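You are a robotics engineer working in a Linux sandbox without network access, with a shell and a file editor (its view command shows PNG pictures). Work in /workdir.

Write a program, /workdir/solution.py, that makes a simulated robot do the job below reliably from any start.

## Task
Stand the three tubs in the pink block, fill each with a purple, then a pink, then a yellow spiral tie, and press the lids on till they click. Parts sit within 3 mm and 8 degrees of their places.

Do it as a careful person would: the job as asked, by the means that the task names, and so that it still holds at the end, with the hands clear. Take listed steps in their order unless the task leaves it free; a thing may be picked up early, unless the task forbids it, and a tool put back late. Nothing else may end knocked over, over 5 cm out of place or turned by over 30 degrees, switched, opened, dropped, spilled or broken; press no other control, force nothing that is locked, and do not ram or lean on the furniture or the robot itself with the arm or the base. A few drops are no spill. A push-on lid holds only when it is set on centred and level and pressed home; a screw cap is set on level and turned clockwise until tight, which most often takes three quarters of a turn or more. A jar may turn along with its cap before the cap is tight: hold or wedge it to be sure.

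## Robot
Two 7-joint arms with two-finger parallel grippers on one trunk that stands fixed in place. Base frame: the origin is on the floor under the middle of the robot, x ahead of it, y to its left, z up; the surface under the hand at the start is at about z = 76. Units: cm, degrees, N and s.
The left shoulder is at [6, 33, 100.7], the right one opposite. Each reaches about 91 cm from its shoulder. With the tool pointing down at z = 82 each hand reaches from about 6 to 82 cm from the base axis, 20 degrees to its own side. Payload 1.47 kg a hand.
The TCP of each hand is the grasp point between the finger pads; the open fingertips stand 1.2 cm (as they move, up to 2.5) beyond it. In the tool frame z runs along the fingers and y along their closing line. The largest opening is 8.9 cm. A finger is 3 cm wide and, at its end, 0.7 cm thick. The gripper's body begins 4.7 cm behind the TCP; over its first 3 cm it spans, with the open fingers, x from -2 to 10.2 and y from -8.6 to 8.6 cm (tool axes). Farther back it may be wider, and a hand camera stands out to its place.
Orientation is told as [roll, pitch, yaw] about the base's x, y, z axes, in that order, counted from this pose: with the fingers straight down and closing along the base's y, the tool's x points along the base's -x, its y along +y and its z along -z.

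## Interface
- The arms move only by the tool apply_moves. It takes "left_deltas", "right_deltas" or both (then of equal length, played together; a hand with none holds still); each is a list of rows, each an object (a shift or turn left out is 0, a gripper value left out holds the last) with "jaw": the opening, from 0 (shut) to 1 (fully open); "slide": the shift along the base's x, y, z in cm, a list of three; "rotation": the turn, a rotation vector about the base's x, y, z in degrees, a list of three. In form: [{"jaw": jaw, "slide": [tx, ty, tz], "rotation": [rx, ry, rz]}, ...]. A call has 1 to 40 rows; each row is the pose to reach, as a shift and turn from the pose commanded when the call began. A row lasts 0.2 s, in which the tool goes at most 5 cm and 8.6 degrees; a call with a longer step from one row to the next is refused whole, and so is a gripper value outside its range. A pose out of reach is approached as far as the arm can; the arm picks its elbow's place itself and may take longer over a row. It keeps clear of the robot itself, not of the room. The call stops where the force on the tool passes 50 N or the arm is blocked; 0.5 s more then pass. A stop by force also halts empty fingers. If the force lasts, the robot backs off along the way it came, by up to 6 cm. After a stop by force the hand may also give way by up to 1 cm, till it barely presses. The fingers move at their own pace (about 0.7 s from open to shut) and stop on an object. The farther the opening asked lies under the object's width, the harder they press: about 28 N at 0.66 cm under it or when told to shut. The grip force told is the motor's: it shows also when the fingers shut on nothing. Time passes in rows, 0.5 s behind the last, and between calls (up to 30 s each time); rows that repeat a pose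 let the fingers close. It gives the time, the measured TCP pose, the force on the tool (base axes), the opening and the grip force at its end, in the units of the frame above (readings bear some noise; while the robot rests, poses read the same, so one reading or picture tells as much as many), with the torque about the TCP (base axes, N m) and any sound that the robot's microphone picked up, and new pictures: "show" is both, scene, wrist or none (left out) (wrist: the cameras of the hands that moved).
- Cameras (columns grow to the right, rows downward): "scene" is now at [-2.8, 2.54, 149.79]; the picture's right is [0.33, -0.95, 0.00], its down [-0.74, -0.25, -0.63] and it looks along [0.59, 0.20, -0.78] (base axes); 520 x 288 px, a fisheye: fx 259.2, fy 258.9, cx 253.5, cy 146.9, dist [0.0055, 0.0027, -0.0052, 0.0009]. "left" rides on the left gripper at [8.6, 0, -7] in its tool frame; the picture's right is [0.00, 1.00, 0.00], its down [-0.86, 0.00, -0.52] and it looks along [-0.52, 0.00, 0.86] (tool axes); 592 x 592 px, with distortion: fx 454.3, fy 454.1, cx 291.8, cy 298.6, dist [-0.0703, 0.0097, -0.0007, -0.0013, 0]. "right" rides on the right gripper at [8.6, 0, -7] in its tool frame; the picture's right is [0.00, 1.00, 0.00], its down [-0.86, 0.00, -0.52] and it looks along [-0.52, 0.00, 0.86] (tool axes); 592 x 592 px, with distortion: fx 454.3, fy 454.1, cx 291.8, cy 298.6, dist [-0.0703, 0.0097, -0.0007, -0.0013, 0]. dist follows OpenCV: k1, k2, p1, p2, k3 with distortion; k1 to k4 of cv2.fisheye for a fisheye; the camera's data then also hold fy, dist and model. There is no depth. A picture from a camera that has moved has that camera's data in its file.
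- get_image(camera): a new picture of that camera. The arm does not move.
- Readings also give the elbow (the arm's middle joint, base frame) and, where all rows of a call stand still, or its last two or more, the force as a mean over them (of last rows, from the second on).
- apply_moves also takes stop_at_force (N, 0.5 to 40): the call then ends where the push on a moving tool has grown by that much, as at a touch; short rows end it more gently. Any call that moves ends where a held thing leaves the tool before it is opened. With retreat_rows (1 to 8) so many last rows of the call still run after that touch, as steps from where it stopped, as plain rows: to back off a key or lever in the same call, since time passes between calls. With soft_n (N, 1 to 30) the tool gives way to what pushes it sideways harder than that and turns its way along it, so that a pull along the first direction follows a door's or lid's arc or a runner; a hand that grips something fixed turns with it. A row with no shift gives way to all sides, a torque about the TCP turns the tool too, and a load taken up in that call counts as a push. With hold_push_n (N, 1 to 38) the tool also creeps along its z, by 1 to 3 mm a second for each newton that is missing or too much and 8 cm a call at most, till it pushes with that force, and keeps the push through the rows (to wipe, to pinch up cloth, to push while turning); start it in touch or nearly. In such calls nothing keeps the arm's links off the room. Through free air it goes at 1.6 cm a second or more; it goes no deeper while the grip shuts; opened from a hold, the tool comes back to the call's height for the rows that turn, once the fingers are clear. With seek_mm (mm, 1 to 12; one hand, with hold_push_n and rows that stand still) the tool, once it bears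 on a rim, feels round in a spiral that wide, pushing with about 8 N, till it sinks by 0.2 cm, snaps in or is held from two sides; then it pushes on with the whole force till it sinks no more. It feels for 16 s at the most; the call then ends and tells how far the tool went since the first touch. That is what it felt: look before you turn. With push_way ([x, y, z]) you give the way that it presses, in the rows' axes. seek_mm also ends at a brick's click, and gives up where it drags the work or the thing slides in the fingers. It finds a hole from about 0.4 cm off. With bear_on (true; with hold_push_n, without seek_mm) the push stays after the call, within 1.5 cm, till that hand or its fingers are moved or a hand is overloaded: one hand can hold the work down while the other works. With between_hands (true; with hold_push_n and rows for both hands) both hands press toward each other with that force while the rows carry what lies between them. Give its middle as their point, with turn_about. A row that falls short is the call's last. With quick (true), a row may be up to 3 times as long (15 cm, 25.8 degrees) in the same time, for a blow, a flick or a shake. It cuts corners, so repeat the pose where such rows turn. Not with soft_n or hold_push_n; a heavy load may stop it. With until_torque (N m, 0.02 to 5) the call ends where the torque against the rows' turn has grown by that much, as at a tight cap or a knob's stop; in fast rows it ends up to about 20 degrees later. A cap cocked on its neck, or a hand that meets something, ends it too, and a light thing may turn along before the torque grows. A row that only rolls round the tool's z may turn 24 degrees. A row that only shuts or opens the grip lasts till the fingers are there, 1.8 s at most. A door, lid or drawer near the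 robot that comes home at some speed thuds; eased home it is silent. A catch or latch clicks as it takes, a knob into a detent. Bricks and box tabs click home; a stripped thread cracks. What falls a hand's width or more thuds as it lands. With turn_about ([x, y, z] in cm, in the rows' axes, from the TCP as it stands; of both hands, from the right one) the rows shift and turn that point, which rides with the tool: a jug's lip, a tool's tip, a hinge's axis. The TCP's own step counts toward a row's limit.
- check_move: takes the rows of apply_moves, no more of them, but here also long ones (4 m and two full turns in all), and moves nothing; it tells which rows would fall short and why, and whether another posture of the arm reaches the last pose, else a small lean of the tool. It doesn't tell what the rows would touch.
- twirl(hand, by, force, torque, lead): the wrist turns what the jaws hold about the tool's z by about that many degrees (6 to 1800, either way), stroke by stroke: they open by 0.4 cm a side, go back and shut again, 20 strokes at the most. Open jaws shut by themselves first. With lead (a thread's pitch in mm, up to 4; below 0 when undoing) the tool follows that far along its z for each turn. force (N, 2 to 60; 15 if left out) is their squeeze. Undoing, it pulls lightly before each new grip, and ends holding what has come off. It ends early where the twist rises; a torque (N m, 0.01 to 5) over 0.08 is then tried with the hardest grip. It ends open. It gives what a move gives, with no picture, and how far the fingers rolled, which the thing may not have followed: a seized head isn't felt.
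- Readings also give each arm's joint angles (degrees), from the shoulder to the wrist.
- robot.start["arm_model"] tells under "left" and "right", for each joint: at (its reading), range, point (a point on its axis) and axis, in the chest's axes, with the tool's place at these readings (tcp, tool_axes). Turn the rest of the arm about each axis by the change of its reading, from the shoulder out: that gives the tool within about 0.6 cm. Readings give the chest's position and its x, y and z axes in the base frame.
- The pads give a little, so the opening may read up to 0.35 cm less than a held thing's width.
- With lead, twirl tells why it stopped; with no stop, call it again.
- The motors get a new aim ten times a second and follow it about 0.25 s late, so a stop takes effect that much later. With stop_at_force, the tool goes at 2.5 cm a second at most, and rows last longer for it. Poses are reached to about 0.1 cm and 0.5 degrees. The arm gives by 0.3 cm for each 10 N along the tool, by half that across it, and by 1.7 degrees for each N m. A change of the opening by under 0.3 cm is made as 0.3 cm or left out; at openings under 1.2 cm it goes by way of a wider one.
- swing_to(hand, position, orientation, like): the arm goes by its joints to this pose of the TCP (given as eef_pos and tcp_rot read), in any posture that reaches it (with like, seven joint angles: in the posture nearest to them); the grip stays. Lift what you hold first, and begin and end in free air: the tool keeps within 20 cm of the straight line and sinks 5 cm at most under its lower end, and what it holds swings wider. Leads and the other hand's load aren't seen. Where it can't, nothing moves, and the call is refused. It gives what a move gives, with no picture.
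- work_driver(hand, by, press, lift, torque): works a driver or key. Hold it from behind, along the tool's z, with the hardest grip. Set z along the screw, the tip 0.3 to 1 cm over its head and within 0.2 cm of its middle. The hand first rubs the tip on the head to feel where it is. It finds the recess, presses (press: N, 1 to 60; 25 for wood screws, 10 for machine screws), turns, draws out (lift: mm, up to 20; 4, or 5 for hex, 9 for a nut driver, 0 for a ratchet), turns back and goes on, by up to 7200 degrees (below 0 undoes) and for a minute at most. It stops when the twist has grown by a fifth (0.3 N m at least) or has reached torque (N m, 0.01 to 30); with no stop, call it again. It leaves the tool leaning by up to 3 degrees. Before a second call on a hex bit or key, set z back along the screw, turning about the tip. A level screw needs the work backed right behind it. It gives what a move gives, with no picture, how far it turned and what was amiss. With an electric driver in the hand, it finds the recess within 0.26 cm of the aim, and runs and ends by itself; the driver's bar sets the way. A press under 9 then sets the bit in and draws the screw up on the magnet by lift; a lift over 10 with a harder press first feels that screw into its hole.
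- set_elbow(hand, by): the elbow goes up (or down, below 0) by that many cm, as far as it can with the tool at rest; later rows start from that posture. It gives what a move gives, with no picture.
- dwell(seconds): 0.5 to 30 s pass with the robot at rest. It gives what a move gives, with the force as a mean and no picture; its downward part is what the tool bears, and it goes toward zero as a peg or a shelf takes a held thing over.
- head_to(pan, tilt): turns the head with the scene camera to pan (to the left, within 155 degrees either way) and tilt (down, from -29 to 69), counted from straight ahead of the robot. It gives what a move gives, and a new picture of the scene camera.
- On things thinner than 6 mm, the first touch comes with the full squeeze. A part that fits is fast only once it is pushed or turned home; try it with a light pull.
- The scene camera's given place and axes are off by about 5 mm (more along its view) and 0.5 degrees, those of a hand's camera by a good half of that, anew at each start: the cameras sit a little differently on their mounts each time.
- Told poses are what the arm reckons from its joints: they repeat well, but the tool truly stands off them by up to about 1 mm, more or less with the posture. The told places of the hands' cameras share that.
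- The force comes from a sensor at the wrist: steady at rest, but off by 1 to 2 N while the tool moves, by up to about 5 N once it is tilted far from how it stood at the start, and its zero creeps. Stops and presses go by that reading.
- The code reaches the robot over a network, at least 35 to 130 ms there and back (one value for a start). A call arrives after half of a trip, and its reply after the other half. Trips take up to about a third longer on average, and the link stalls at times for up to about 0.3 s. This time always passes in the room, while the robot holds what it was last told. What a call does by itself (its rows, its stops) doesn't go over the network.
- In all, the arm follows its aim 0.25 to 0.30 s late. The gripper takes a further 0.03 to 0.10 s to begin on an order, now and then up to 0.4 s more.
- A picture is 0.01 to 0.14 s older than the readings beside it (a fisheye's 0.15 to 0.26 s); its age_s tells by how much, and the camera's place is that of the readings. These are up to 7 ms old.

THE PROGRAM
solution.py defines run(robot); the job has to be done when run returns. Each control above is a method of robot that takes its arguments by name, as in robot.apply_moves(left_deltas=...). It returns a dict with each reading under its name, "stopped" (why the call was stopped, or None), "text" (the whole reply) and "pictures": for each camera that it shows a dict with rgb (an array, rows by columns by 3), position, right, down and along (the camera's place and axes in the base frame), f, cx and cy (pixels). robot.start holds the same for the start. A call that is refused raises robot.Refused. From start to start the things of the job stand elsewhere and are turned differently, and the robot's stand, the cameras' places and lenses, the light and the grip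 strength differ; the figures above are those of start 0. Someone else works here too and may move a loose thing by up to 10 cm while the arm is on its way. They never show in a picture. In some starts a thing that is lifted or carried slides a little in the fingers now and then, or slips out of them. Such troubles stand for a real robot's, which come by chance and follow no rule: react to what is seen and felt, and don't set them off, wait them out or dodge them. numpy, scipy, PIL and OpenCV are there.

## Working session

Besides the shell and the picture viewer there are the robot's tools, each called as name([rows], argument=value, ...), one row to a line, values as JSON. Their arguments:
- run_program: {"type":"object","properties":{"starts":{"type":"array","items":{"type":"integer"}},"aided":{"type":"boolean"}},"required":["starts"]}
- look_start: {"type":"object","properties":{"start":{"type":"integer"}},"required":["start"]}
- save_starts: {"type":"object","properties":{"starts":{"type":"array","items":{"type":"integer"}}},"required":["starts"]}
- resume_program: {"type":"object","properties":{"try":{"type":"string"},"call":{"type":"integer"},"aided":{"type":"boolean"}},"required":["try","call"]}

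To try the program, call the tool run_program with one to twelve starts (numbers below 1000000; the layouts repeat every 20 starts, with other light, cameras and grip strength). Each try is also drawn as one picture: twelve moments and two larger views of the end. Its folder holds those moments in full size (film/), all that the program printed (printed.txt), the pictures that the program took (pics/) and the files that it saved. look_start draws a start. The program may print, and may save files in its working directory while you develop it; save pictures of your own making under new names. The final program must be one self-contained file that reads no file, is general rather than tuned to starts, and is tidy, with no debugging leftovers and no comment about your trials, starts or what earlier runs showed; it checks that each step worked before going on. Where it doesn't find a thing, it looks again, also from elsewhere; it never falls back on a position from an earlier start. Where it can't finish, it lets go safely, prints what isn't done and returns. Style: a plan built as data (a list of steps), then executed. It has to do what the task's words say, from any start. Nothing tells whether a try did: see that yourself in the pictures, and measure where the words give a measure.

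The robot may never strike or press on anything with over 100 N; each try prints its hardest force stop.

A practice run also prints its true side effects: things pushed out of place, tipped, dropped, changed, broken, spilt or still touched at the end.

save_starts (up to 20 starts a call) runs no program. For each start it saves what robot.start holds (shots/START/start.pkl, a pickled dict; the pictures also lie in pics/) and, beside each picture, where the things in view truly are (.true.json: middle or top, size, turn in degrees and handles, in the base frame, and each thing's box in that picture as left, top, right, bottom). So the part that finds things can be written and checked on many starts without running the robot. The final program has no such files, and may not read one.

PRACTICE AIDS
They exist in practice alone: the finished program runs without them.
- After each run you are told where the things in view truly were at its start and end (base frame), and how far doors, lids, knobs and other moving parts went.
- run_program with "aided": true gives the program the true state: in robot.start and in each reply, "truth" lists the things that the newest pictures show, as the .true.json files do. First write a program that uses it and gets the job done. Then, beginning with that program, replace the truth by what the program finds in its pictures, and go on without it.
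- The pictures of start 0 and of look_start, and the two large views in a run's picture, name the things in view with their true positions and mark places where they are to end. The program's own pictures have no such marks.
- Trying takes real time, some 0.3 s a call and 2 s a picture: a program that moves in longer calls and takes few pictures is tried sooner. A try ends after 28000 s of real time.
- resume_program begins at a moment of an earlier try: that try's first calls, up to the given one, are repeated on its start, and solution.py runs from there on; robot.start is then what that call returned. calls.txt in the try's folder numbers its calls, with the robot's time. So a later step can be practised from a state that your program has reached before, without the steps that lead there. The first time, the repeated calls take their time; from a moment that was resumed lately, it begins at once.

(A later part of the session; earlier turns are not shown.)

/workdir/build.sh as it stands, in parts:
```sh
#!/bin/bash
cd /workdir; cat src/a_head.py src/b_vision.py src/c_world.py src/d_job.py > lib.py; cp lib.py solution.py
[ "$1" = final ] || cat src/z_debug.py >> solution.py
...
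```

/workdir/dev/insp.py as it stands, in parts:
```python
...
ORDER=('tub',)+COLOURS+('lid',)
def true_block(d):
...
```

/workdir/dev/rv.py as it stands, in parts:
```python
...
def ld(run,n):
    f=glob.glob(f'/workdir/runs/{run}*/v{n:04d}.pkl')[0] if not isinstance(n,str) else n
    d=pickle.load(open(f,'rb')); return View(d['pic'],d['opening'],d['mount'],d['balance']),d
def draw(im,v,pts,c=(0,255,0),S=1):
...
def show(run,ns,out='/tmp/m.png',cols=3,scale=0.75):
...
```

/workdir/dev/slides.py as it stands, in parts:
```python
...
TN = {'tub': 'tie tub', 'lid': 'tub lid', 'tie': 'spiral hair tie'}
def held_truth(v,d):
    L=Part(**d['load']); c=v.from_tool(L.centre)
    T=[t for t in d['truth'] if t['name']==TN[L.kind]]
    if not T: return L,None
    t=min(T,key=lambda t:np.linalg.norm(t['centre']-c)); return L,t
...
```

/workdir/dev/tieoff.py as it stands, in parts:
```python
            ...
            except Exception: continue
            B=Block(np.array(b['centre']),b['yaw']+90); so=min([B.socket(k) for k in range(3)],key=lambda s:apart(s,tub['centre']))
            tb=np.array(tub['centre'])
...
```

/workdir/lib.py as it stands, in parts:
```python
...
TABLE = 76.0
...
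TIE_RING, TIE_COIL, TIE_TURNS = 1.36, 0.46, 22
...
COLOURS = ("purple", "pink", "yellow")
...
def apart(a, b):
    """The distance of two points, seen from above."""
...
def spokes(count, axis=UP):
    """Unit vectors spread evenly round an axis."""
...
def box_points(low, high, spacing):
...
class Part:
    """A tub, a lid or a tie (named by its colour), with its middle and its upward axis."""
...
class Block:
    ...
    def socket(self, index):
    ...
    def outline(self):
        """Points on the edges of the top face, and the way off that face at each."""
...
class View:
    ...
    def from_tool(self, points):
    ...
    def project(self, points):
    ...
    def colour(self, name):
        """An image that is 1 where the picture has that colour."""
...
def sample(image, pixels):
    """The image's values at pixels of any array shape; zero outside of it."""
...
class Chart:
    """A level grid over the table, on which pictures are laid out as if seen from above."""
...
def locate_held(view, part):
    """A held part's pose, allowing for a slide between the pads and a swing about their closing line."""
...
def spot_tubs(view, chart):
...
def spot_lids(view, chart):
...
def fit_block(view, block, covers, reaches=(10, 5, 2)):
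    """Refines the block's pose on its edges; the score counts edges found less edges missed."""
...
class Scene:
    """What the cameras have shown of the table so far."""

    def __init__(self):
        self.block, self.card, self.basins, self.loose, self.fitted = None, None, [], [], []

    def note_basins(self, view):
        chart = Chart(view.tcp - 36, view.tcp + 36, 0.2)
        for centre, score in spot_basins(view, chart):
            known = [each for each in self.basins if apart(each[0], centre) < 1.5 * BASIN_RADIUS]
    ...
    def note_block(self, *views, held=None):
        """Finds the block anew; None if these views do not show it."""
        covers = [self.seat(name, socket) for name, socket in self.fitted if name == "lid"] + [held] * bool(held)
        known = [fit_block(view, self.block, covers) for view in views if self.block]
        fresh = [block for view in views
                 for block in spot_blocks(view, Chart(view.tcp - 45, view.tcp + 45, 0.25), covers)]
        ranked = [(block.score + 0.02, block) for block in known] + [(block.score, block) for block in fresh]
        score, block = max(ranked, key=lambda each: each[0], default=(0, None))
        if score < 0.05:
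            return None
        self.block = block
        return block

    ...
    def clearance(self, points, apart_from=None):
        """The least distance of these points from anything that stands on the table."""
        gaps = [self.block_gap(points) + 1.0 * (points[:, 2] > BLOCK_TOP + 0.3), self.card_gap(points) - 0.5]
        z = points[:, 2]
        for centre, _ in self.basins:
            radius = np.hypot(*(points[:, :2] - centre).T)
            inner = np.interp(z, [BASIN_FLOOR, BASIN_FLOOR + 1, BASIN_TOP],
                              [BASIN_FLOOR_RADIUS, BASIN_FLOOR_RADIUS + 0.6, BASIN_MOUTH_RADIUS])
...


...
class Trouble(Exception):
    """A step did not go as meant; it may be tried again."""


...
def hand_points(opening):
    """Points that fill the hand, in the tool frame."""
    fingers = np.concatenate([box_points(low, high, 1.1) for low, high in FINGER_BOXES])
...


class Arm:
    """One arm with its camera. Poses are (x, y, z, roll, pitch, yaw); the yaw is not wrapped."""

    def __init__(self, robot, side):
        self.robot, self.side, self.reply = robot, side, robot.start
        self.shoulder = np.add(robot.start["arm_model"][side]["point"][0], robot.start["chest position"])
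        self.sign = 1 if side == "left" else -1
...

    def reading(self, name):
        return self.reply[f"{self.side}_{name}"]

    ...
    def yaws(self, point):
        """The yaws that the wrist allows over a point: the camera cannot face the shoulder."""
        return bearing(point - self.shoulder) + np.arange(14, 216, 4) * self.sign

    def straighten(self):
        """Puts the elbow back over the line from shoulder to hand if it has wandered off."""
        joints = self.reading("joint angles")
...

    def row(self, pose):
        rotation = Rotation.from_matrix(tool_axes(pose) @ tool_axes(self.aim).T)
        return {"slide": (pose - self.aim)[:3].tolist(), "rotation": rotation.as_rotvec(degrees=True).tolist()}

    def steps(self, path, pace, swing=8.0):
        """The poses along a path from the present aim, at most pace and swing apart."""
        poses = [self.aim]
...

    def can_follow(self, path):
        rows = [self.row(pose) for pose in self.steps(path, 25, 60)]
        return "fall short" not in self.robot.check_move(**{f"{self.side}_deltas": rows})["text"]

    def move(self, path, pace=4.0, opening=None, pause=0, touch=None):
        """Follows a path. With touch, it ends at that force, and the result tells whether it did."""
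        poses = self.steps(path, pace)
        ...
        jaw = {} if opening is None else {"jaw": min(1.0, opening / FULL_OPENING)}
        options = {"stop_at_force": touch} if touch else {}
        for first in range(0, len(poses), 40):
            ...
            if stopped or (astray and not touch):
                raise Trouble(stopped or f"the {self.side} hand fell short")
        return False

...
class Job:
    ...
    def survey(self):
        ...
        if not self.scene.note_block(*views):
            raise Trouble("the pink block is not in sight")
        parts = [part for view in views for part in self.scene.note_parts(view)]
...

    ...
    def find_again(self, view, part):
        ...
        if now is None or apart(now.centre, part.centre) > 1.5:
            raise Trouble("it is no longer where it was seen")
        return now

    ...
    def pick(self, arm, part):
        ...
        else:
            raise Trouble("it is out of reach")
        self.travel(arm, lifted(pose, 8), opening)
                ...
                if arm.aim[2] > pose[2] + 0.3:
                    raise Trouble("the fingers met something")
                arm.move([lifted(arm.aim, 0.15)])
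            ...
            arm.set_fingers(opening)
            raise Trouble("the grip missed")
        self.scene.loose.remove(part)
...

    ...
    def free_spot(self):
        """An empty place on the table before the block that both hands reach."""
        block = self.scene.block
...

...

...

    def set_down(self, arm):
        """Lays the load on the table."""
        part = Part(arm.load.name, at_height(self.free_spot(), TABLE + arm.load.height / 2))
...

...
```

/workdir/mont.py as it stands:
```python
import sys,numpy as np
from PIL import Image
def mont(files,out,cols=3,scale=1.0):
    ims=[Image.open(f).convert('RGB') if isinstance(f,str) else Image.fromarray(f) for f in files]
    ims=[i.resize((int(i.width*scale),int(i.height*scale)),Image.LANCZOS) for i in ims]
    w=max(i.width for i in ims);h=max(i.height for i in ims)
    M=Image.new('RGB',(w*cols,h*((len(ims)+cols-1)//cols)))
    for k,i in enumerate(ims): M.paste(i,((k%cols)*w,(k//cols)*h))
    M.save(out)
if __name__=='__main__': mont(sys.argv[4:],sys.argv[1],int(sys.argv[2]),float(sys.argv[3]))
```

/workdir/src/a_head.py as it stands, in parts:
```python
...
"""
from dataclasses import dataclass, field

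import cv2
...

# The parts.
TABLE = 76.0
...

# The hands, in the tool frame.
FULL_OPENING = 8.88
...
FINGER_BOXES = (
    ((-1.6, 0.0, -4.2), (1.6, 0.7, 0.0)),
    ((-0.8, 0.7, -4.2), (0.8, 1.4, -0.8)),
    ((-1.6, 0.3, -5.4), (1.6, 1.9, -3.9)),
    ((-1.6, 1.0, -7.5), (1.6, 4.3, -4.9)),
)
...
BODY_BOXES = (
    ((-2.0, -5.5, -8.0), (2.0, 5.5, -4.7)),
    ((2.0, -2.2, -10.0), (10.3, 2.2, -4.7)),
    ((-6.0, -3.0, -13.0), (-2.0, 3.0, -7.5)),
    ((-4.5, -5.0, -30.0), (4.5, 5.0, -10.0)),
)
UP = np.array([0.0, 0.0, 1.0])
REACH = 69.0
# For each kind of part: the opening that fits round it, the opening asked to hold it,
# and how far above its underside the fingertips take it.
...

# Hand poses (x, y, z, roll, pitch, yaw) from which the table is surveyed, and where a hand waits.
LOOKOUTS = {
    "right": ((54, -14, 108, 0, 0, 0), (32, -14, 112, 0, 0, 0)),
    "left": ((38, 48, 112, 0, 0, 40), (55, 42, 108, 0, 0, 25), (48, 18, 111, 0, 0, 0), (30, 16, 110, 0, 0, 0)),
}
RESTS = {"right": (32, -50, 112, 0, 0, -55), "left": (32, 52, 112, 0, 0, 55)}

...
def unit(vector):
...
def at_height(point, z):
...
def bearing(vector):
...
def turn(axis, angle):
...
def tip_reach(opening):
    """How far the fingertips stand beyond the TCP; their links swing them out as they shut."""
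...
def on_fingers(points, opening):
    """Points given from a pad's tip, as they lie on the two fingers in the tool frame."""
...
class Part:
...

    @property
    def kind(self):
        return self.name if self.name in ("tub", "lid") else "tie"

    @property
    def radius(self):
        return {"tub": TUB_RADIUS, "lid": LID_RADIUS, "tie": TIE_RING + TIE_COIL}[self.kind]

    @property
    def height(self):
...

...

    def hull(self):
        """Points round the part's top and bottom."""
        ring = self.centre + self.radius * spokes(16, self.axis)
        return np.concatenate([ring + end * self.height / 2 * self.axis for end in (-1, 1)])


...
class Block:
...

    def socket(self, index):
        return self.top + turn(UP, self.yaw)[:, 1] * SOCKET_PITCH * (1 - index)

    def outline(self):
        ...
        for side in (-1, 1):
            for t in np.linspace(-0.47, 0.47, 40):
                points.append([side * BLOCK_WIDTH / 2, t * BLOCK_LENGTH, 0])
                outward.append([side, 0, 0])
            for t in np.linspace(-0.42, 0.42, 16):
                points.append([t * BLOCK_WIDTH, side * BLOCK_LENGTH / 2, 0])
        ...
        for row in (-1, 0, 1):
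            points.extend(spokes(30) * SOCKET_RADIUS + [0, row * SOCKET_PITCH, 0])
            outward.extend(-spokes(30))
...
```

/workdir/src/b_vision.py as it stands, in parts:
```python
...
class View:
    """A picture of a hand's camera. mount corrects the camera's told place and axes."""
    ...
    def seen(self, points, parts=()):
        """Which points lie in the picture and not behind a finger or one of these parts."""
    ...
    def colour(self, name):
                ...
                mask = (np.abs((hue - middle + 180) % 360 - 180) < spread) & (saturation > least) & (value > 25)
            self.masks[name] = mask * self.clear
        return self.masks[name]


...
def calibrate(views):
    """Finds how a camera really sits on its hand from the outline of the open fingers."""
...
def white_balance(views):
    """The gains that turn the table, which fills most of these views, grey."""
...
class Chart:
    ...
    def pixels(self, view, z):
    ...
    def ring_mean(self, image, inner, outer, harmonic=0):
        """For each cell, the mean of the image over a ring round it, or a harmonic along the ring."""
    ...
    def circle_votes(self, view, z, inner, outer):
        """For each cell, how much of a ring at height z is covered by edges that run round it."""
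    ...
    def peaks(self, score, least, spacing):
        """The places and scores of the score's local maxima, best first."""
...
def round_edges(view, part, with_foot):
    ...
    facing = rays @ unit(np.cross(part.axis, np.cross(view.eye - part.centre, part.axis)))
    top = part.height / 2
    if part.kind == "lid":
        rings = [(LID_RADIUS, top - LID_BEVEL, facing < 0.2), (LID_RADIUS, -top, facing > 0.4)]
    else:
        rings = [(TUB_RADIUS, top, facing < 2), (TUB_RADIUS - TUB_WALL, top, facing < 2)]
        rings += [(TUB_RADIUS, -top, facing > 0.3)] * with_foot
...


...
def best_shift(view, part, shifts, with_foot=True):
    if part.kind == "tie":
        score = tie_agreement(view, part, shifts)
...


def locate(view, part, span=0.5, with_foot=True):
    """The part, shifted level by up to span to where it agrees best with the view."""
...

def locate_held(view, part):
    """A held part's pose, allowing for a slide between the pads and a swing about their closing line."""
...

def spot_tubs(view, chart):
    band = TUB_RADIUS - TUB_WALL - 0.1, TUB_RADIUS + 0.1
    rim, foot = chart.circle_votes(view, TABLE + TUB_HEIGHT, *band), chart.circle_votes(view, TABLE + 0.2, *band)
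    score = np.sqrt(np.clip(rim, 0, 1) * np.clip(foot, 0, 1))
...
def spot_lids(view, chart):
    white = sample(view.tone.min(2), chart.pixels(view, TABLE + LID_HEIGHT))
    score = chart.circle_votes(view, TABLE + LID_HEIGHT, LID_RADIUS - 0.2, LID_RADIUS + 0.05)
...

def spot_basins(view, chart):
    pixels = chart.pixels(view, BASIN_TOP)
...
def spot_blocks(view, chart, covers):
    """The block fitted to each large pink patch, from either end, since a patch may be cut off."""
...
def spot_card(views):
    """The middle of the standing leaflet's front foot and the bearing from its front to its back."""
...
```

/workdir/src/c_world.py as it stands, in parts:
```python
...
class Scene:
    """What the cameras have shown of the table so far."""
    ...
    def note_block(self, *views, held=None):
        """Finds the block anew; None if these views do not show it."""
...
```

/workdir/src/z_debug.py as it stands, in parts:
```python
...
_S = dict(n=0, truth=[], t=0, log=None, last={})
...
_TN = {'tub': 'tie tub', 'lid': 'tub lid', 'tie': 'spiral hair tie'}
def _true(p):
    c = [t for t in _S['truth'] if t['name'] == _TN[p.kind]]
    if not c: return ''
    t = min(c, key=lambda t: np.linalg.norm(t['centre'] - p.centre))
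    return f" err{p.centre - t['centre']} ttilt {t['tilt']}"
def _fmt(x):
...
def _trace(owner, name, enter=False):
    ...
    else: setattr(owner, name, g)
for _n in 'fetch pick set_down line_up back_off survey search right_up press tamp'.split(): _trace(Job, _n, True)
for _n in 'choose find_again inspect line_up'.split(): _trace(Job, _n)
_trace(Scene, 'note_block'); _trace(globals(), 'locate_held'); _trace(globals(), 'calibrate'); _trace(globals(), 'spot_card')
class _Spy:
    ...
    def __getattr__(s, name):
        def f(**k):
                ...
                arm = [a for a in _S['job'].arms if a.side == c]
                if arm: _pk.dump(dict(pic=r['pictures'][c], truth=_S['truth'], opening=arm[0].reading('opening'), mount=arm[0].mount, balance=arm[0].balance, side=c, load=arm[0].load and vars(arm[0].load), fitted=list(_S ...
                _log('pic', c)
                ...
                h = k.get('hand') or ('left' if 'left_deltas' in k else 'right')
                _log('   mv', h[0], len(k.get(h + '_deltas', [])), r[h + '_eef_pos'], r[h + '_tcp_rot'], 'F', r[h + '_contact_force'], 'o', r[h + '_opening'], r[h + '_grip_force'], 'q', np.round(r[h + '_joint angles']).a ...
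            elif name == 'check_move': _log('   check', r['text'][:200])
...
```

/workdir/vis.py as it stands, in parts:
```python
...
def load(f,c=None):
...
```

```bash
cd /workdir && python3 - <<'E'
import re,glob,numpy as np
from collections import defaultdict
np.set_printoptions(precision=2,suppress=True,linewidth=170)
S=defaultdict(list)
for f in glob.glob('runs/011*/log.txt'):
    for l in open(f):
        m=re.search(r'(find_again|locate_held|choose) -> <(\w+) .* s([\d.]+) t([\d.]+) err\[(.*)\]',l)
        if m: S[m[1],m[2]].append([float(m[3]),float(m[4])]+list(map(float,m[5].split())))
        m=re.search(r'note_block -> <block .* s([\d.]+)>',l)
        if m: S['block',''].append([float(m[1]),0,0,0,0])
for k in sorted(S):
    a=np.array(S[k]); print(k,len(a),'score',np.percentile(a[:,0],[0,5,50]),'tilt',np.percentile(a[:,1],[50,100]),*(() if k[0]=='choose' else ('err',a[:,2:].mean(0),a[:,2:].std(0),abs(a[:,2:]).max(0))))
E
python3 - <<'E'
import sys; sys.path.insert(0,'/workdir/dev')
from rv import *
from mont import mont
ims=[]
for r,n in (('011_start9',73),('011_start6',71),('011_start6',177),('011_start11',238),('011_start5',-1),('011_start10',-1),('011_start3',-1),('011_start13',-1)):
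    if n<0: n=sorted(glob.glob(f'/workdir/runs/{r}/v*.pkl'))[-1]
    ims.append(ld(r,n)[1]['pic']['rgb'])
mont(ims,'/tmp/m.png',4,0.55)
E
```

```text
('block', '') 418 score [0.03 0.09 0.24] tilt [0. 0.] err [0. 0. 0.] [0. 0. 0.] [0. 0. 0.]
('choose', 'lid') 24 score [0.6  0.67 0.85] tilt [0. 0.]
('choose', 'pink') 26 score [0.13 0.19 0.23] tilt [0. 0.]
('choose', 'purple') 25 score [0.14 0.17 0.24] tilt [0. 0.]
('choose', 'tub') 28 score [0.39 0.46 0.64] tilt [0. 0.]
('choose', 'yellow') 24 score [0.13 0.15 0.41] tilt [0. 0.]
('find_again', 'lid') 48 score [0.77 0.79 0.88] tilt [0. 0.] err [0.02 0.02 0.03] [0.09 0.07 0.  ] [0.19 0.18 0.03]
('find_again', 'pink') 50 score [0.35 0.35 0.39] tilt [0. 0.] err [ 0.01  0.03 -0.02] [0.08 0.09 0.02] [0.2  0.21 0.08]
('find_again', 'purple') 49 score [0.29 0.3  0.34] tilt [0. 0.] err [-0.   -0.03 -0.02] [0.1  0.08 0.  ] [0.24 0.18 0.02]
('find_again', 'tub') 51 score [0.45 0.55 0.66] tilt [0. 0.] err [ 0.03 -0.    0.  ] [0.08 0.07 0.  ] [0.19 0.15 0.  ]
('find_again', 'yellow') 48 score [0.39 0.39 0.43] tilt [0. 0.] err [ 0.    0.01 -0.02] [0.07 0.08 0.  ] [0.15 0.22 0.02]
('locate_held', 'lid') 59 score [0.75 0.78 0.81] tilt [1.1 2.1] err [ 0.11  0.07 -0.07] [0.07 0.08 0.06] [0.23 0.25 0.17]
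('locate_held', 'pink') 65 score [0.2  0.24 0.37] tilt [0.5 1.3] err [0.03 0.01 0.04] [0.11 0.08 0.06] [0.3  0.18 0.27]
('locate_held', 'purple') 56 score [0.39 0.44 0.51] tilt [0.7 1.3] err [ 0.02 -0.03  0.03] [0.09 0.08 0.03] [0.19 0.2  0.1 ]
('locate_held', 'tub') 56 score [0.57 0.58 0.67] tilt [0.8 1.5] err [0.09 0.01 0.01] [0.07 0.09 0.05] [0.18 0.17 0.12]
('locate_held', 'yellow') 54 score [0.44 0.47 0.51] tilt [0.6 1.4] err [ 0.06 -0.01  0.01] [0.09 0.08 0.05] [0.22 0.19 0.12]
```

View /tmp/m.png

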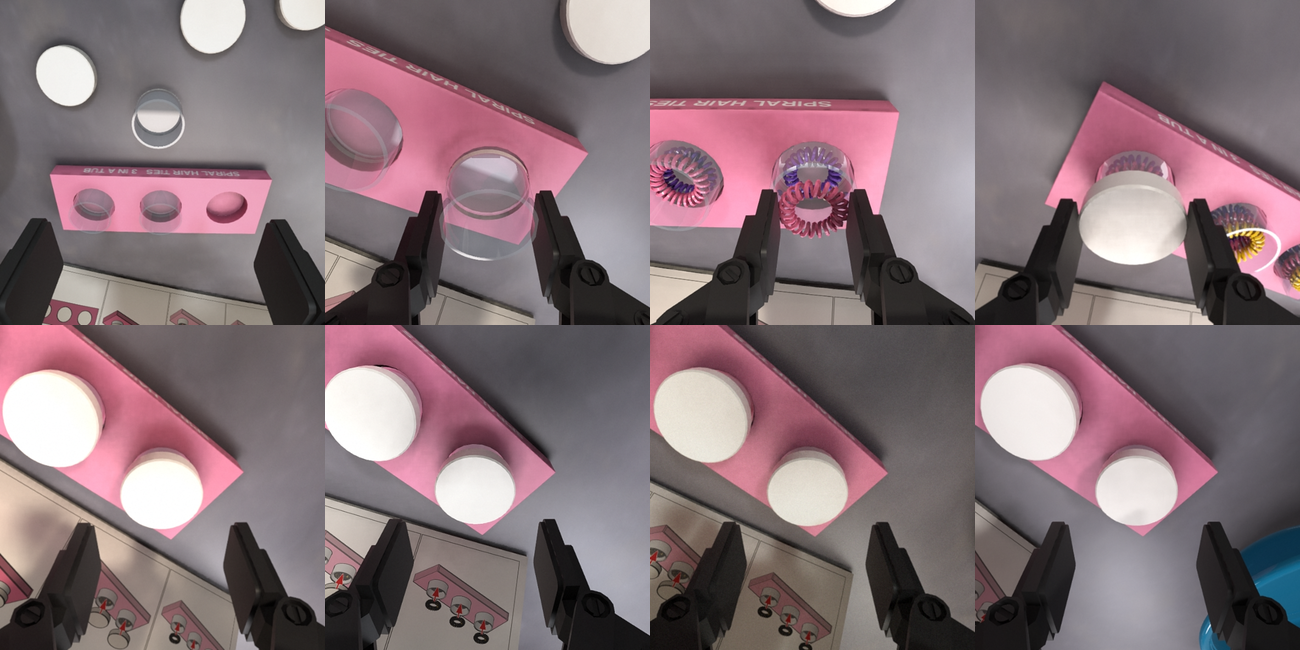

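```bash
cd /workdir && python3 - <<'E'
import sys; sys.path.insert(0,'/workdir/dev')
from rv import *
from mont import mont
v,d=ld('011_start9',73)
height = v.eye[2] - TABLE
middle = v.eye + v.axes[:, 2] * height * 0.95
chart = Chart(middle - 0.8 * height, middle + 0.8 * height)
print([(p.centre,round(p.score,2)) for p in spot_tubs(v,chart)]); print([(p.centre,round(p.score,2)) for p in spot_lids(v,chart)], chart.low)
n=sorted(glob.glob(f'/workdir/runs/011_start3/v*.pkl'))[-1]
im=ld('',n)[1]['pic']['rgb'][400:592,150:420][::-1,::-1]
cv2.imwrite('/tmp/m.png',cv2.resize(im[...,::-1],None,fx=2.5,fy=2.5,interpolation=cv2.INTER_CUBIC))
E
grep -A8 "^\[7[3-9] " runs/011_start9/log.txt | grep "choose\|survey" | cut -c1-120
```

```text
[(array([38.07, 12.91, 77.8 ]), 0.79), (array([34.03,  5.41, 77.8 ]), 0.34), (array([30.17, 16.51, 77.8 ]), 0.39), (array([38.26,  8.4 , 77.8 ]), 0.17), (array([32.83, 12.87, 77.8 ]), 0.15), (array([39.73, 17.74, 77.8 ]), 0.15), (array([57.17,  7.76, 77.8 ]), 0.16)]
[(array([34.76,  4.25, 76.62]), 0.93), (array([39.  , 12.93, 76.62]), 0.68), (array([29.51, 17.14, 76.62]), 0.92)] [22.03 -6.31]
[73 105.1] choose -> <tub [27.59 25.1  77.8 ] s0.39 t0.0 err[-10.41  12.3    0.  ] ttilt 0>
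[79 109.8] choose -> <tub [38.15 12.85 77.8 ] s0.76 t0.0 err[0.15 0.05 0.  ] ttilt 0>
```

View /tmp/m.png

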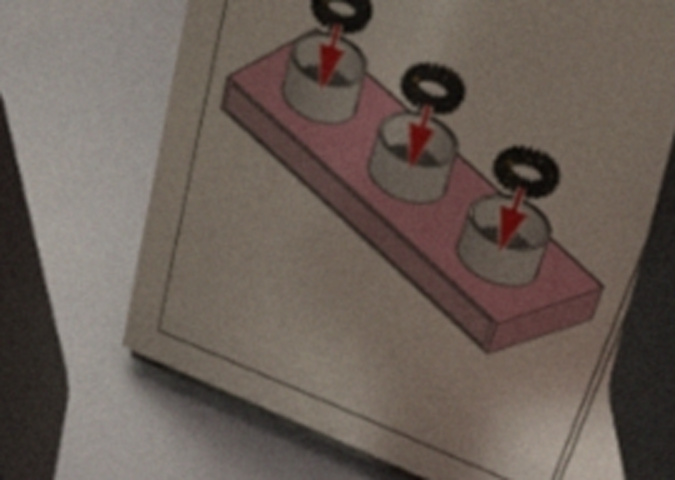

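```bash
cd /workdir && cat > dev/rel.py <<'E'
import sys; sys.path.insert(0,'/workdir/dev')
from insp import *
from multiprocessing import Pool
def one(f):
    v,d=ld('',f)
    if not d['load']: return
    B=true_block(d)
    L,t=held_truth(v,d)
    if not B or t is None: return
    k=min(range(3),key=lambda k:apart(B.socket(k),v.tcp))
    if apart(B.socket(k),v.tcp)>3: return
    nom={'tub':2.26,'lid':1.83,'tie':2.08}[L.kind]
    h=locate_held(v,Part(L.name,v.from_tool(np.array([0,0,nom])),1,-v.tool[:,2]))
    sc=Scene(); sc.block=B; sc.fitted=d['fitted']; b=sc.note_block(v,held=h)
    if not b: return f,L.name,0,np.zeros(3),h.score,np.zeros(3)
    e=(h.centre-b.socket(k))-(t['centre']-B.socket(k))
    return f,L.name,b.score,e@v.tool,h.score,(b.socket(k)-B.socket(k))@v.tool
if __name__=='__main__':
    R=[r for r in Pool(2).map(one,sorted(glob.glob(f'/workdir/runs/{sys.argv[1]}*/v*.pkl'))) if r]
    for n in ORDER:
        e=np.array([r[3] for r in R if r[1]==n]); print(n,len(e),e.mean(0),e.std(0),abs(e).max(0),'blockerr',np.mean([r[5] for r in R if r[1]==n],0),'blockscore',np.percentile([r[2] for r in R if r[1]==n],[0,10,50]),'held',round(min(r[4] for r in R if r[1]==n),2))
    R.sort(key=lambda r:r[2]); ims=[]
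    for r in R[:4]:
        v,d=ld('',r[0]); im=d['pic']['rgb'].copy(); draw(im,v,true_block(d).outline()[0]); ims.append(im); print(r[0][14:],round(r[2],2),end='; ')
    from mont import mont
    mont(ims,'/tmp/m.png',4,0.6)
E
time python3 dev/rel.py 011
```

```text
tub 56 [-0.06 -0.02  0.01] [0.05 0.05 0.04] [0.17 0.1  0.08] blockerr [-0.03  0.   -0.02] blockscore [0.15 0.16 0.21] held 0.56
purple 56 [-0.02 -0.03 -0.01] [0.07 0.05 0.05] [0.2  0.12 0.11] blockerr [-0.    0.01 -0.02] blockscore [0.17 0.18 0.24] held 0.39
pink 65 [-0.03 -0.01 -0.02] [0.1  0.05 0.08] [0.28 0.1  0.32] blockerr [-0.    0.02 -0.02] blockscore [0.16 0.19 0.24] held 0.2
yellow 54 [-0.04 -0.03  0.  ] [0.05 0.05 0.05] [0.18 0.14 0.14] blockerr [-0.01  0.03 -0.02] blockscore [0.13 0.17 0.21] held 0.44
lid 59 [-0.11 -0.02  0.06] [0.06 0.05 0.06] [0.24 0.14 0.17] blockerr [-0.02  0.02  0.01] blockscore [0.07 0.08 0.15] held 0.75
011_start5/v0291.pkl 0.07; 011_start10/v0274.pkl 0.08; 011_start13/v0295.pkl 0.08; 011_start5/v0289.pkl 0.08; 
real	1m34.837s
user	2m46.941s
sys	0m13.764s
```

View /tmp/m.png

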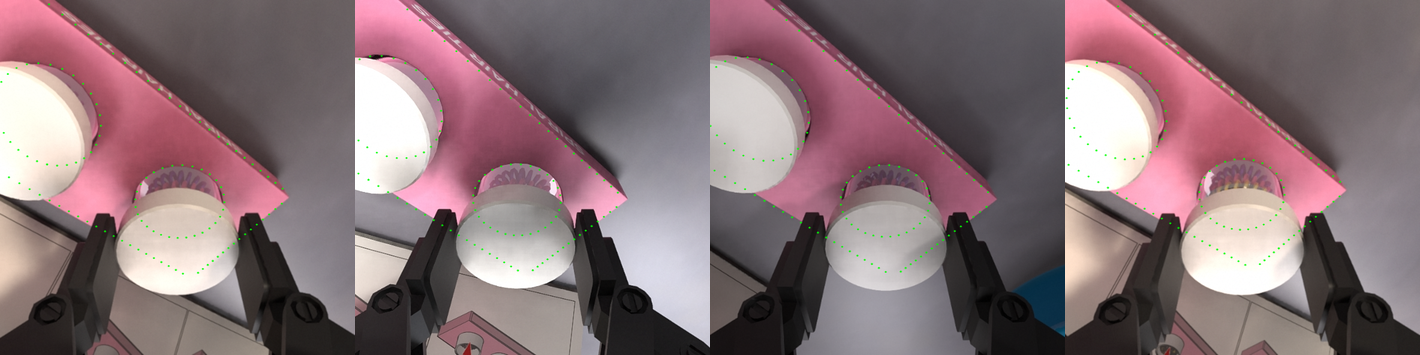

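```bash
cd /workdir && cat > /tmp/a.py <<'E'
import sys; sys.path.insert(0,'/workdir/dev')
from insp import *
from mont import mont
def variants(v):
    base=v.colour('pink').copy()
    t=v.tone[...,0]
    out={'base':base}
    for sg in (1.5,2.5):
        m=gaussian_filter(t,sg); sd=np.sqrt(np.maximum(gaussian_filter(t*t,sg)-m*m,0))
        out[f'sd{sg}']=base*np.clip(sd/0.08-0.4,0,1).astype('f')
    for k in (11,17):
        cl=cv2.morphologyEx(t,cv2.MORPH_CLOSE,np.ones((k,k)))-t
        out[f'bh{k}']=base*np.clip(cl/0.1-0.7,0,1).astype('f')
    return out
E={};ims=[]
for f in sorted(glob.glob('/workdir/runs/01[01]*/v*.pkl')):
    d=pickle.load(open(f,'rb'))
    if not d['load'] or d['load']['name']!='pink': continue
    v,d=ld('',f); B=true_block(d); L,t=held_truth(v,d)
    k=min(range(3),key=lambda k:apart(B.socket(k),v.tcp)); b=fit_block(v,B,[])
    tz=((t['centre']-v.tcp)@v.tool)[2]
    if abs(tz-2.08)>0.15: continue
    V=variants(v)
    for n,m in V.items():
        v.masks['pink']=m
        h=locate_held(v,Part(L.name,v.from_tool(np.array([0,0,2.08])),1,-v.tool[:,2]))
        e=((h.centre-b.socket(k))-(t['centre']-B.socket(k)))@v.tool
        E.setdefault(n,[]).append([e[0],h.score,((h.centre-v.tcp)@v.tool)[0]])
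    if len(E['base'])%25==1: ims+=[d['pic']['rgb'][250:490,170:410]]+[np.dstack([m*255]*3).astype('u1')[250:490,170:410] for m in V.values()]
for n,e in E.items():
    e=np.array(e); print(n,len(e),e.mean(0),e.std(0).round(3).tolist(),abs(e[:,0]).max().round(2),e[:,1].min().round(2))
mont(ims,'/tmp/m.png',6,0.8)
E
python3 /tmp/a.py
```

```text
base 81 [-0.04  0.35 -0.03] [0.086, 0.054, 0.08] 0.28 0.2
sd1.5 81 [-0.05  0.49 -0.04] [0.078, 0.032, 0.068] 0.22 0.42
sd2.5 81 [-0.04  0.51 -0.03] [0.085, 0.035, 0.076] 0.26 0.41
bh11 81 [-0.12  0.32 -0.11] [0.101, 0.034, 0.087] 0.33 0.25
bh17 81 [-0.1   0.4  -0.09] [0.095, 0.029, 0.08] 0.29 0.33
```

View /tmp/m.png

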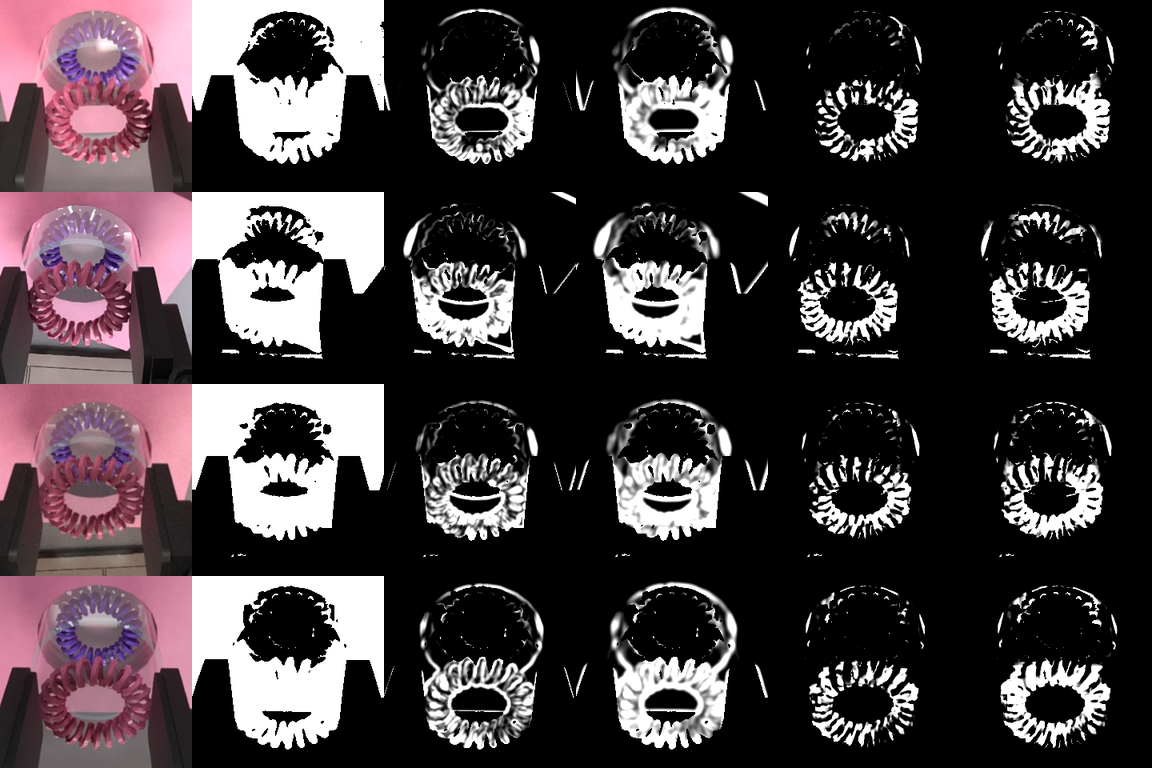

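```bash
cd /workdir && cat > /tmp/a.py <<'E'
import sys; sys.path.insert(0,'/workdir/dev')
from insp import *
def coil(view,part,shifts,n=22):
    rays=spokes(176,part.axis); sc=0
    for a in np.radians([-30,0,30]):
        pts=part.centre+(TIE_RING+0.38*np.sin(a))*rays+0.38*np.cos(a)*part.axis
        t=sample(view.tone,view.project(pts+shifts[:,None]))
        sp=np.abs(np.fft.rfft(t,axis=1))**2
        sc=sc+np.sqrt(sp[:,n].sum(-1)/sp[:,1:].sum((1,2)))
    return sc/3
E={}
for f in sorted(glob.glob('/workdir/runs/011*/v*.pkl')):
    d=pickle.load(open(f,'rb'))
    if not d['load'] or d['load']['name'] not in COLOURS: continue
    v,d=ld('',f); B=true_block(d); L,t=held_truth(v,d)
    k=min(range(3),key=lambda k:apart(B.socket(k),v.tcp)); b=fit_block(v,B,[])
    tz=((t['centre']-v.tcp)@v.tool)[2]
    if abs(tz-2.08)>0.15: continue
    p=Part(L.name,v.from_tool(np.array([0,0,2.08])),1,-v.tool[:,2])
    h=locate_held(v,p)
    sh=box_points((-.6,-.1,0),(.6,.1,0),0.02)@v.tool.T; s=coil(v,p,sh); c=p.centre+sh[s.argmax()]
    for n,cc in (('mask',h.centre),('coil',c)):
        e=((cc-b.socket(k))-(t['centre']-B.socket(k)))@v.tool
        E.setdefault((L.name,n),[]).append([e[0],e[1],s.max(),((cc-v.tcp)@v.tool)[0]])
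for n,e in E.items():
    e=np.array(e); print(n,len(e),e.mean(0),e.std(0).round(3).tolist(),abs(e[:,0]).max().round(2),e[:,2].min().round(2))
E
python3 /tmp/a.py
```

```text
('purple', 'mask') 56 [-0.02 -0.03  0.35 -0.08] [0.067, 0.048, 0.026, 0.061] 0.2 0.28
('purple', 'coil') 56 [ 0.32 -0.03  0.35  0.27] [0.263, 0.065, 0.026, 0.246] 0.63 0.28
('pink', 'mask') 62 [-0.04 -0.01  0.31 -0.03] [0.09, 0.046, 0.05, 0.08] 0.28 0.22
('pink', 'coil') 62 [0.1  0.01 0.31 0.12] [0.279, 0.065, 0.05, 0.256] 0.63 0.22
('yellow', 'mask') 54 [-0.04 -0.03  0.33 -0.03] [0.054, 0.045, 0.031, 0.076] 0.18 0.28
('yellow', 'coil') 54 [ 0.12 -0.02  0.33  0.13] [0.214, 0.056, 0.031, 0.209] 0.62 0.28
```

```bash
cd /workdir && cp -r src src_v1 && python3 - <<'E'
p='src/a_head.py'; s=open(p).read()
a=s.index('# The parts.'); b=s.index('# The hands, in the tool frame.')
s=s[:a]+'''
@dataclass(frozen=True)
class Kind:
    """The size of a sort of part and how it is handled."""
    radius: float
    height: float
    opening: float       # the fingers fit round it at this opening
    grip: float          # the opening asked to hold it
    grip_height: float   # of the fingertips over its underside
    push_opening: float  # the fingertips bear on its top at this opening
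    least_score: float   # it counts as seen from this agreement with a picture on
    leeway: float        # how far it may seem off the middle of its seat


TUB = Kind(2.35, 3.6, opening=5.9, grip=4.22, grip_height=1.75, push_opening=3.9, least_score=0.3, leeway=0.2)
LID = Kind(2.68, 1.25, opening=6.5, grip=5.0, grip_height=0.2, push_opening=2.4, least_score=0.45, leeway=0.35)
TIE = Kind(1.82, 0.92, opening=4.6, grip=3.22, grip_height=0.1, push_opening=0.0, least_score=0.18, leeway=0.26)

# The things on the table.
TABLE = 76.0
BLOCK_LENGTH, BLOCK_WIDTH, BLOCK_TOP = 24.4, 8.4, TABLE + 2.0
SOCKETS = ("right", "middle", "left")
SOCKET_PITCH, SOCKET_RADIUS, SOCKET_FLOOR = 7.8, 2.43, TABLE + 0.6
TUB_WALL, TUB_FLOOR, RIM_TOP = 0.2, 0.4, SOCKET_FLOOR + TUB.height
LID_BEVEL, LID_TOP = 0.11, RIM_TOP + 0.42
TIE_RING, TIE_COIL = 1.36, 0.46
BASIN_FLOOR, BASIN_TOP = TABLE + 0.42, TABLE + 6.0
BASIN_FLOOR_RADIUS, BASIN_MOUTH_RADIUS, BASIN_RADIUS = 8.7, 10.4, 11.5
CARD_WIDTH, CARD_DEPTH, CARD_HEIGHT = 42.0, 19.3, 26.5
COLOURS = ("purple", "pink", "yellow")
# For each colour: its hue, how far that may be off, and its least saturation.
HUES = {"purple": (266, 32, 0.22), "pink": (336, 34, 0.2), "yellow": (52, 28, 0.25), "blue": (197, 20, 0.3)}

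'''+s[b:]
a=s.index('# For each kind of part: the opening'); b=s.index('# Hand poses (x, y')
s=s[:a]+'\n'+s[b:]
s=s.replace('''RESTS = {''','''# Each further survey is made from other places; y and yaw count away from the other arm.
LOOKOUT_SHIFTS = ((0, 0, 0, 0, 0, 0), (-4, 7, -5, 0, 0, 20), (-2, -7, -3, 0, 0, 0))
RESTS = {''')
a=s.index('    @property\n    def kind'); b=s.index('    @property\n    def tilt')
s=s[:a]+'''    @property
    def kind(self):
        return {"tub": TUB, "lid": LID}.get(self.name, TIE)

    @property
    def underside(self):
        return self.centre[2] - self.kind.height / 2

'''+s[b:]
s=s.replace('self.radius * spokes','self.kind.radius * spokes').replace('end * self.height / 2','end * self.kind.height / 2')
s=s.replace('''    def socket(self, index):
        return self.top + turn(UP, self.yaw)[:, 1] * SOCKET_PITCH * (1 - index)''','''    def socket(self, name):
        return self.top + turn(UP, self.yaw)[:, 1] * SOCKET_PITCH * (SOCKETS.index(name) - 1)''')
s=s.replace('np.linspace(-0.47, 0.47, 40)','np.linspace(-0.48, 0.48, 60)').replace('np.linspace(-0.42, 0.42, 16)','np.linspace(-0.45, 0.45, 28)').replace('spokes(30)','spokes(36)')
open(p,'w').write(s)

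p='src/b_vision.py'; s=open(p).read()
for x,y in (('TUB_RADIUS','TUB.radius'),('TUB_HEIGHT','TUB.height'),('LID_RADIUS','LID.radius'),('LID_HEIGHT','LID.height'),('part.height','part.kind.height'),('part.kind == "lid"','part.kind is LID'),('part.kind == "tie"','part.kind is TIE')): s=s.replace(x,y)
s=s.replace('''            self.masks[name] = mask * self.clear
        return self.masks[name]
''','''            self.masks[name] = mask * self.clear * (self.roughness() if name == "pink" else 1)
        return self.masks[name]

    def roughness(self):
        """An image that is 1 on a tie's coils and 0 on smooth faces, such as the block's."""
        red = self.tone[..., 0]
        variance = gaussian_filter(red ** 2, 1.5) - gaussian_filter(red, 1.5) ** 2
        return np.clip(np.sqrt(np.maximum(variance, 0)) / 0.08 - 0.4, 0, 1)
''')
a=s.index('def locate_held'); b=s.index('def spot_basins')
s=s[:a]+'''def locate_held_tie(view, tie):
    """A tie's size tells little of its distance, so a clear shift up the picture is read as a slide down."""
    sideways = view.tool[:, 0]
    level = best_shift(view, tie, box_points((-1.2, -0.06, 0), (1.2, 0.06, 0), 0.02) @ view.tool.T)
    shift = (level.centre - tie.centre) @ sideways
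    if shift > 0.17:
        sight = level.centre - view.eye
        level.centre = level.centre + sight * min(shift, 0.4) / abs(sight @ sideways)
    return level


def locate_held(view, part):
    """A held part's pose, allowing for a slide between the pads and a swing about their closing line."""
    if part.kind is TIE:
        return locate_held_tie(view, part)
    closing, sight = view.tool[:, 1], unit(part.centre - view.eye)
    ways = np.array([np.cross(closing, sight), closing, 3 * sight])
    for spans, step, swings in (((1.2, 0, 0.32), 0.04, np.arange(-24, 25, 4)),
                                ((0.1, 0.08, 0.1), 0.02, np.arange(-4, 5, 2)),
                                ((0.03, 0.01, 0.03), 0.01, np.arange(-1.5, 1.6, 0.5))):
        shifts = box_points(-np.array(spans), spans, step) @ ways
        tries = [best_shift(view, Part(part.name, part.centre, axis=turn(closing, swing) @ part.axis), shifts)
                 for swing in swings]
        part = max(tries, key=lambda each: each.score)
    return part


def spot_tubs(view, chart, floor):
    band = TUB.radius - TUB_WALL - 0.1, TUB.radius + 0.1
    rim, foot = chart.circle_votes(view, floor + TUB.height, *band), chart.circle_votes(view, floor + 0.2, *band)
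    score = np.sqrt(np.clip(rim, 0, 1) * np.clip(foot, 0, 1))
    return [Part("tub", at_height(xy, floor + TUB.height / 2)) for xy, _ in chart.peaks(score, 0.1, 2.0)[:12]]


def spot_lids(view, chart, floor):
    white = sample(view.tone.min(2), chart.pixels(view, floor + LID.height))
    score = chart.circle_votes(view, floor + LID.height, LID.radius - 0.2, LID.radius + 0.07)
    around = chart.ring_mean(white, 2.9, 3.3) + 0.15
    for band in ((-1, 1.2), (1.2, 2.0), (2.0, 2.5)):
        score *= chart.ring_mean(white, *band) > around
    score *= chart.ring_mean(white ** 2, -1, 2.2) - chart.ring_mean(white, -1, 2.2) ** 2 < 0.12 ** 2
    return [Part("lid", at_height(xy, floor + LID.height / 2)) for xy, _ in chart.peaks(score, 0.3, 2.5)[:5]]


def spot_ties(view, chart, floor, name):
    z = floor + TIE_COIL
    mask = cv2.morphologyEx(sample(view.colour(name), chart.pixels(view, z)), cv2.MORPH_CLOSE,
                            cv2.getStructuringElement(cv2.MORPH_ELLIPSE, (5, 5)))
    score = (chart.ring_mean(mask, TIE_RING - TIE_COIL, TIE.radius)
             - 0.7 * chart.ring_mean(mask, -1, 0.75) - chart.ring_mean(mask, 1.9, 2.5))
    return [Part(name, at_height(xy, z)) for xy, _ in chart.peaks(score, 0.25, 1.5)[:5]]


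'''+s[b:]
open(p,'w').write(s)
E
cat > src/c_world.py <<'E'
# ------------------------------------------------------------------------- what is on the table

class Scene:
    """What the cameras have shown of the table so far."""

    def __init__(self):
        self.block, self.card, self.basins, self.loose, self.fitted = None, None, [], [], []

    def note_basins(self, view):
        for centre, score in spot_basins(view, Chart(view.tcp - 36, view.tcp + 36, 0.2)):
            known = [each for each in self.basins if apart(each[0], centre) < 1.5 * BASIN_RADIUS]
            if not known or score > known[0][1] - 0.1 or (apart(known[0][0], centre) > 1.5 and score > 0.35):
                self.basins = [each for each in self.basins if apart(each[0], centre) >= 1.5 * BASIN_RADIUS]
                self.basins.append((centre, score))

    def note_block(self, *views, held=None):
        """Finds the block anew; None if these views do not show it."""
        covers = [part for part in self.seated() if part.kind is LID] + ([held] if held else [])
        ranked = []
        for view in views:
            if self.block:
                known = fit_block(view, self.block, covers)
                ranked.append((known.score + 0.04, known))
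            fresh = spot_blocks(view, Chart(view.tcp - 45, view.tcp + 45, 0.25), covers)
            ranked += [(block.score, block) for block in fresh]
        score, block = max(ranked, key=lambda each: each[0], default=(0, None))
        if score < 0.055:
            return None
        self.block = block
        return block

    def spot_parts(self, view):
        """The loose parts that a view seems to show."""
        height = view.eye[2] - TABLE
        middle = view.eye + view.axes[:, 2] * height * 0.95
        table = Chart(middle - 0.8 * height, middle + 0.8 * height)
        block = Chart(self.block.top - 16, self.block.top + 16)
        hints = spot_lids(view, table, TABLE) + spot_tubs(view, table, TABLE) + spot_tubs(view, block, BLOCK_TOP)
        for name in COLOURS + ("black",):
            hints += spot_ties(view, table, BASIN_FLOOR, name) + spot_ties(view, block, BLOCK_TOP, name)
        parts = [self.grounded(view, hint) for hint in hints]
        parts = [locate(view, part, 0.4) for part in parts if self.may_be_loose(view, part)]
        return [part for part in parts if part.score > part.kind.least_score * (0.6 if part.kind is TIE else 1.3)]

    def note_parts(self, *views):
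        """Replaces what was known of the loose parts by what these views show, and returns that."""
        found = []
        for part in sorted((part for view in views for part in self.spot_parts(view)), key=lambda each: -each.score):
            if not any(part.clashes(other) for other in found):
                found.append(part)

        def outdated(old):
            return any(old.clashes(new) for new in found) or any(
                apart(old.centre, view.eye) < 0.8 * (view.eye[2] - TABLE) and view.seen(old.hull(0.6)).all()
                for view in views)

        self.loose = [old for old in self.loose if not outdated(old)] + found
        return found

    def grounded(self, view, part):
        """A part, moved along the line of sight till it rests on the block, a basin's floor or the table."""
        sight = part.centre - view.eye
        on_block, in_basin, on_table = (view.eye + sight * (floor + part.kind.height / 2 - view.eye[2]) / sight[2]
                                        for floor in (BLOCK_TOP, BASIN_FLOOR, TABLE))
        if self.block_gap(at_height(on_block, TABLE)) < 0:
            return Part(part.name, on_block)
        return Part(part.name, in_basin if self.in_basin(in_basin) else on_table)

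    def may_be_loose(self, view, part):
        """False for what is fitted already or only printed on the leaflet."""
        if any(apart(part.centre, seated.centre) < TUB.radius + part.kind.radius - 0.8 for seated in self.seated()):
            return False
        return self.card_gap(np.linspace(view.eye, part.centre, 40)).min() > 0

    def in_basin(self, point):
        return any(apart(centre, point) < BASIN_MOUTH_RADIUS for centre, _ in self.basins)

    def seat(self, name, socket):
        """A part as it is to sit at that socket."""
        if name == "tub":
            z = SOCKET_FLOOR + TUB.height / 2
        elif name == "lid":
            z = LID_TOP - LID.height / 2
        else:
            z = SOCKET_FLOOR + TUB_FLOOR + TIE.height * (COLOURS.index(name) + 0.5)
        return Part(name, self.block.socket(socket) + (z - BLOCK_TOP) * UP)

    def seated(self):
        return [self.seat(name, socket) for name, socket in self.fitted]

    def block_gap(self, points):
        local = (points - self.block.top) @ turn(UP, self.block.yaw)
        beyond = np.stack([np.abs(local[..., 0]) - BLOCK_WIDTH / 2,
                           np.abs(local[..., 1]) - BLOCK_LENGTH / 2, local[..., 2]])
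        return beyond.max(0)

    def card_gap(self, points):
        if self.card is None:
            return np.full(len(points), np.inf)
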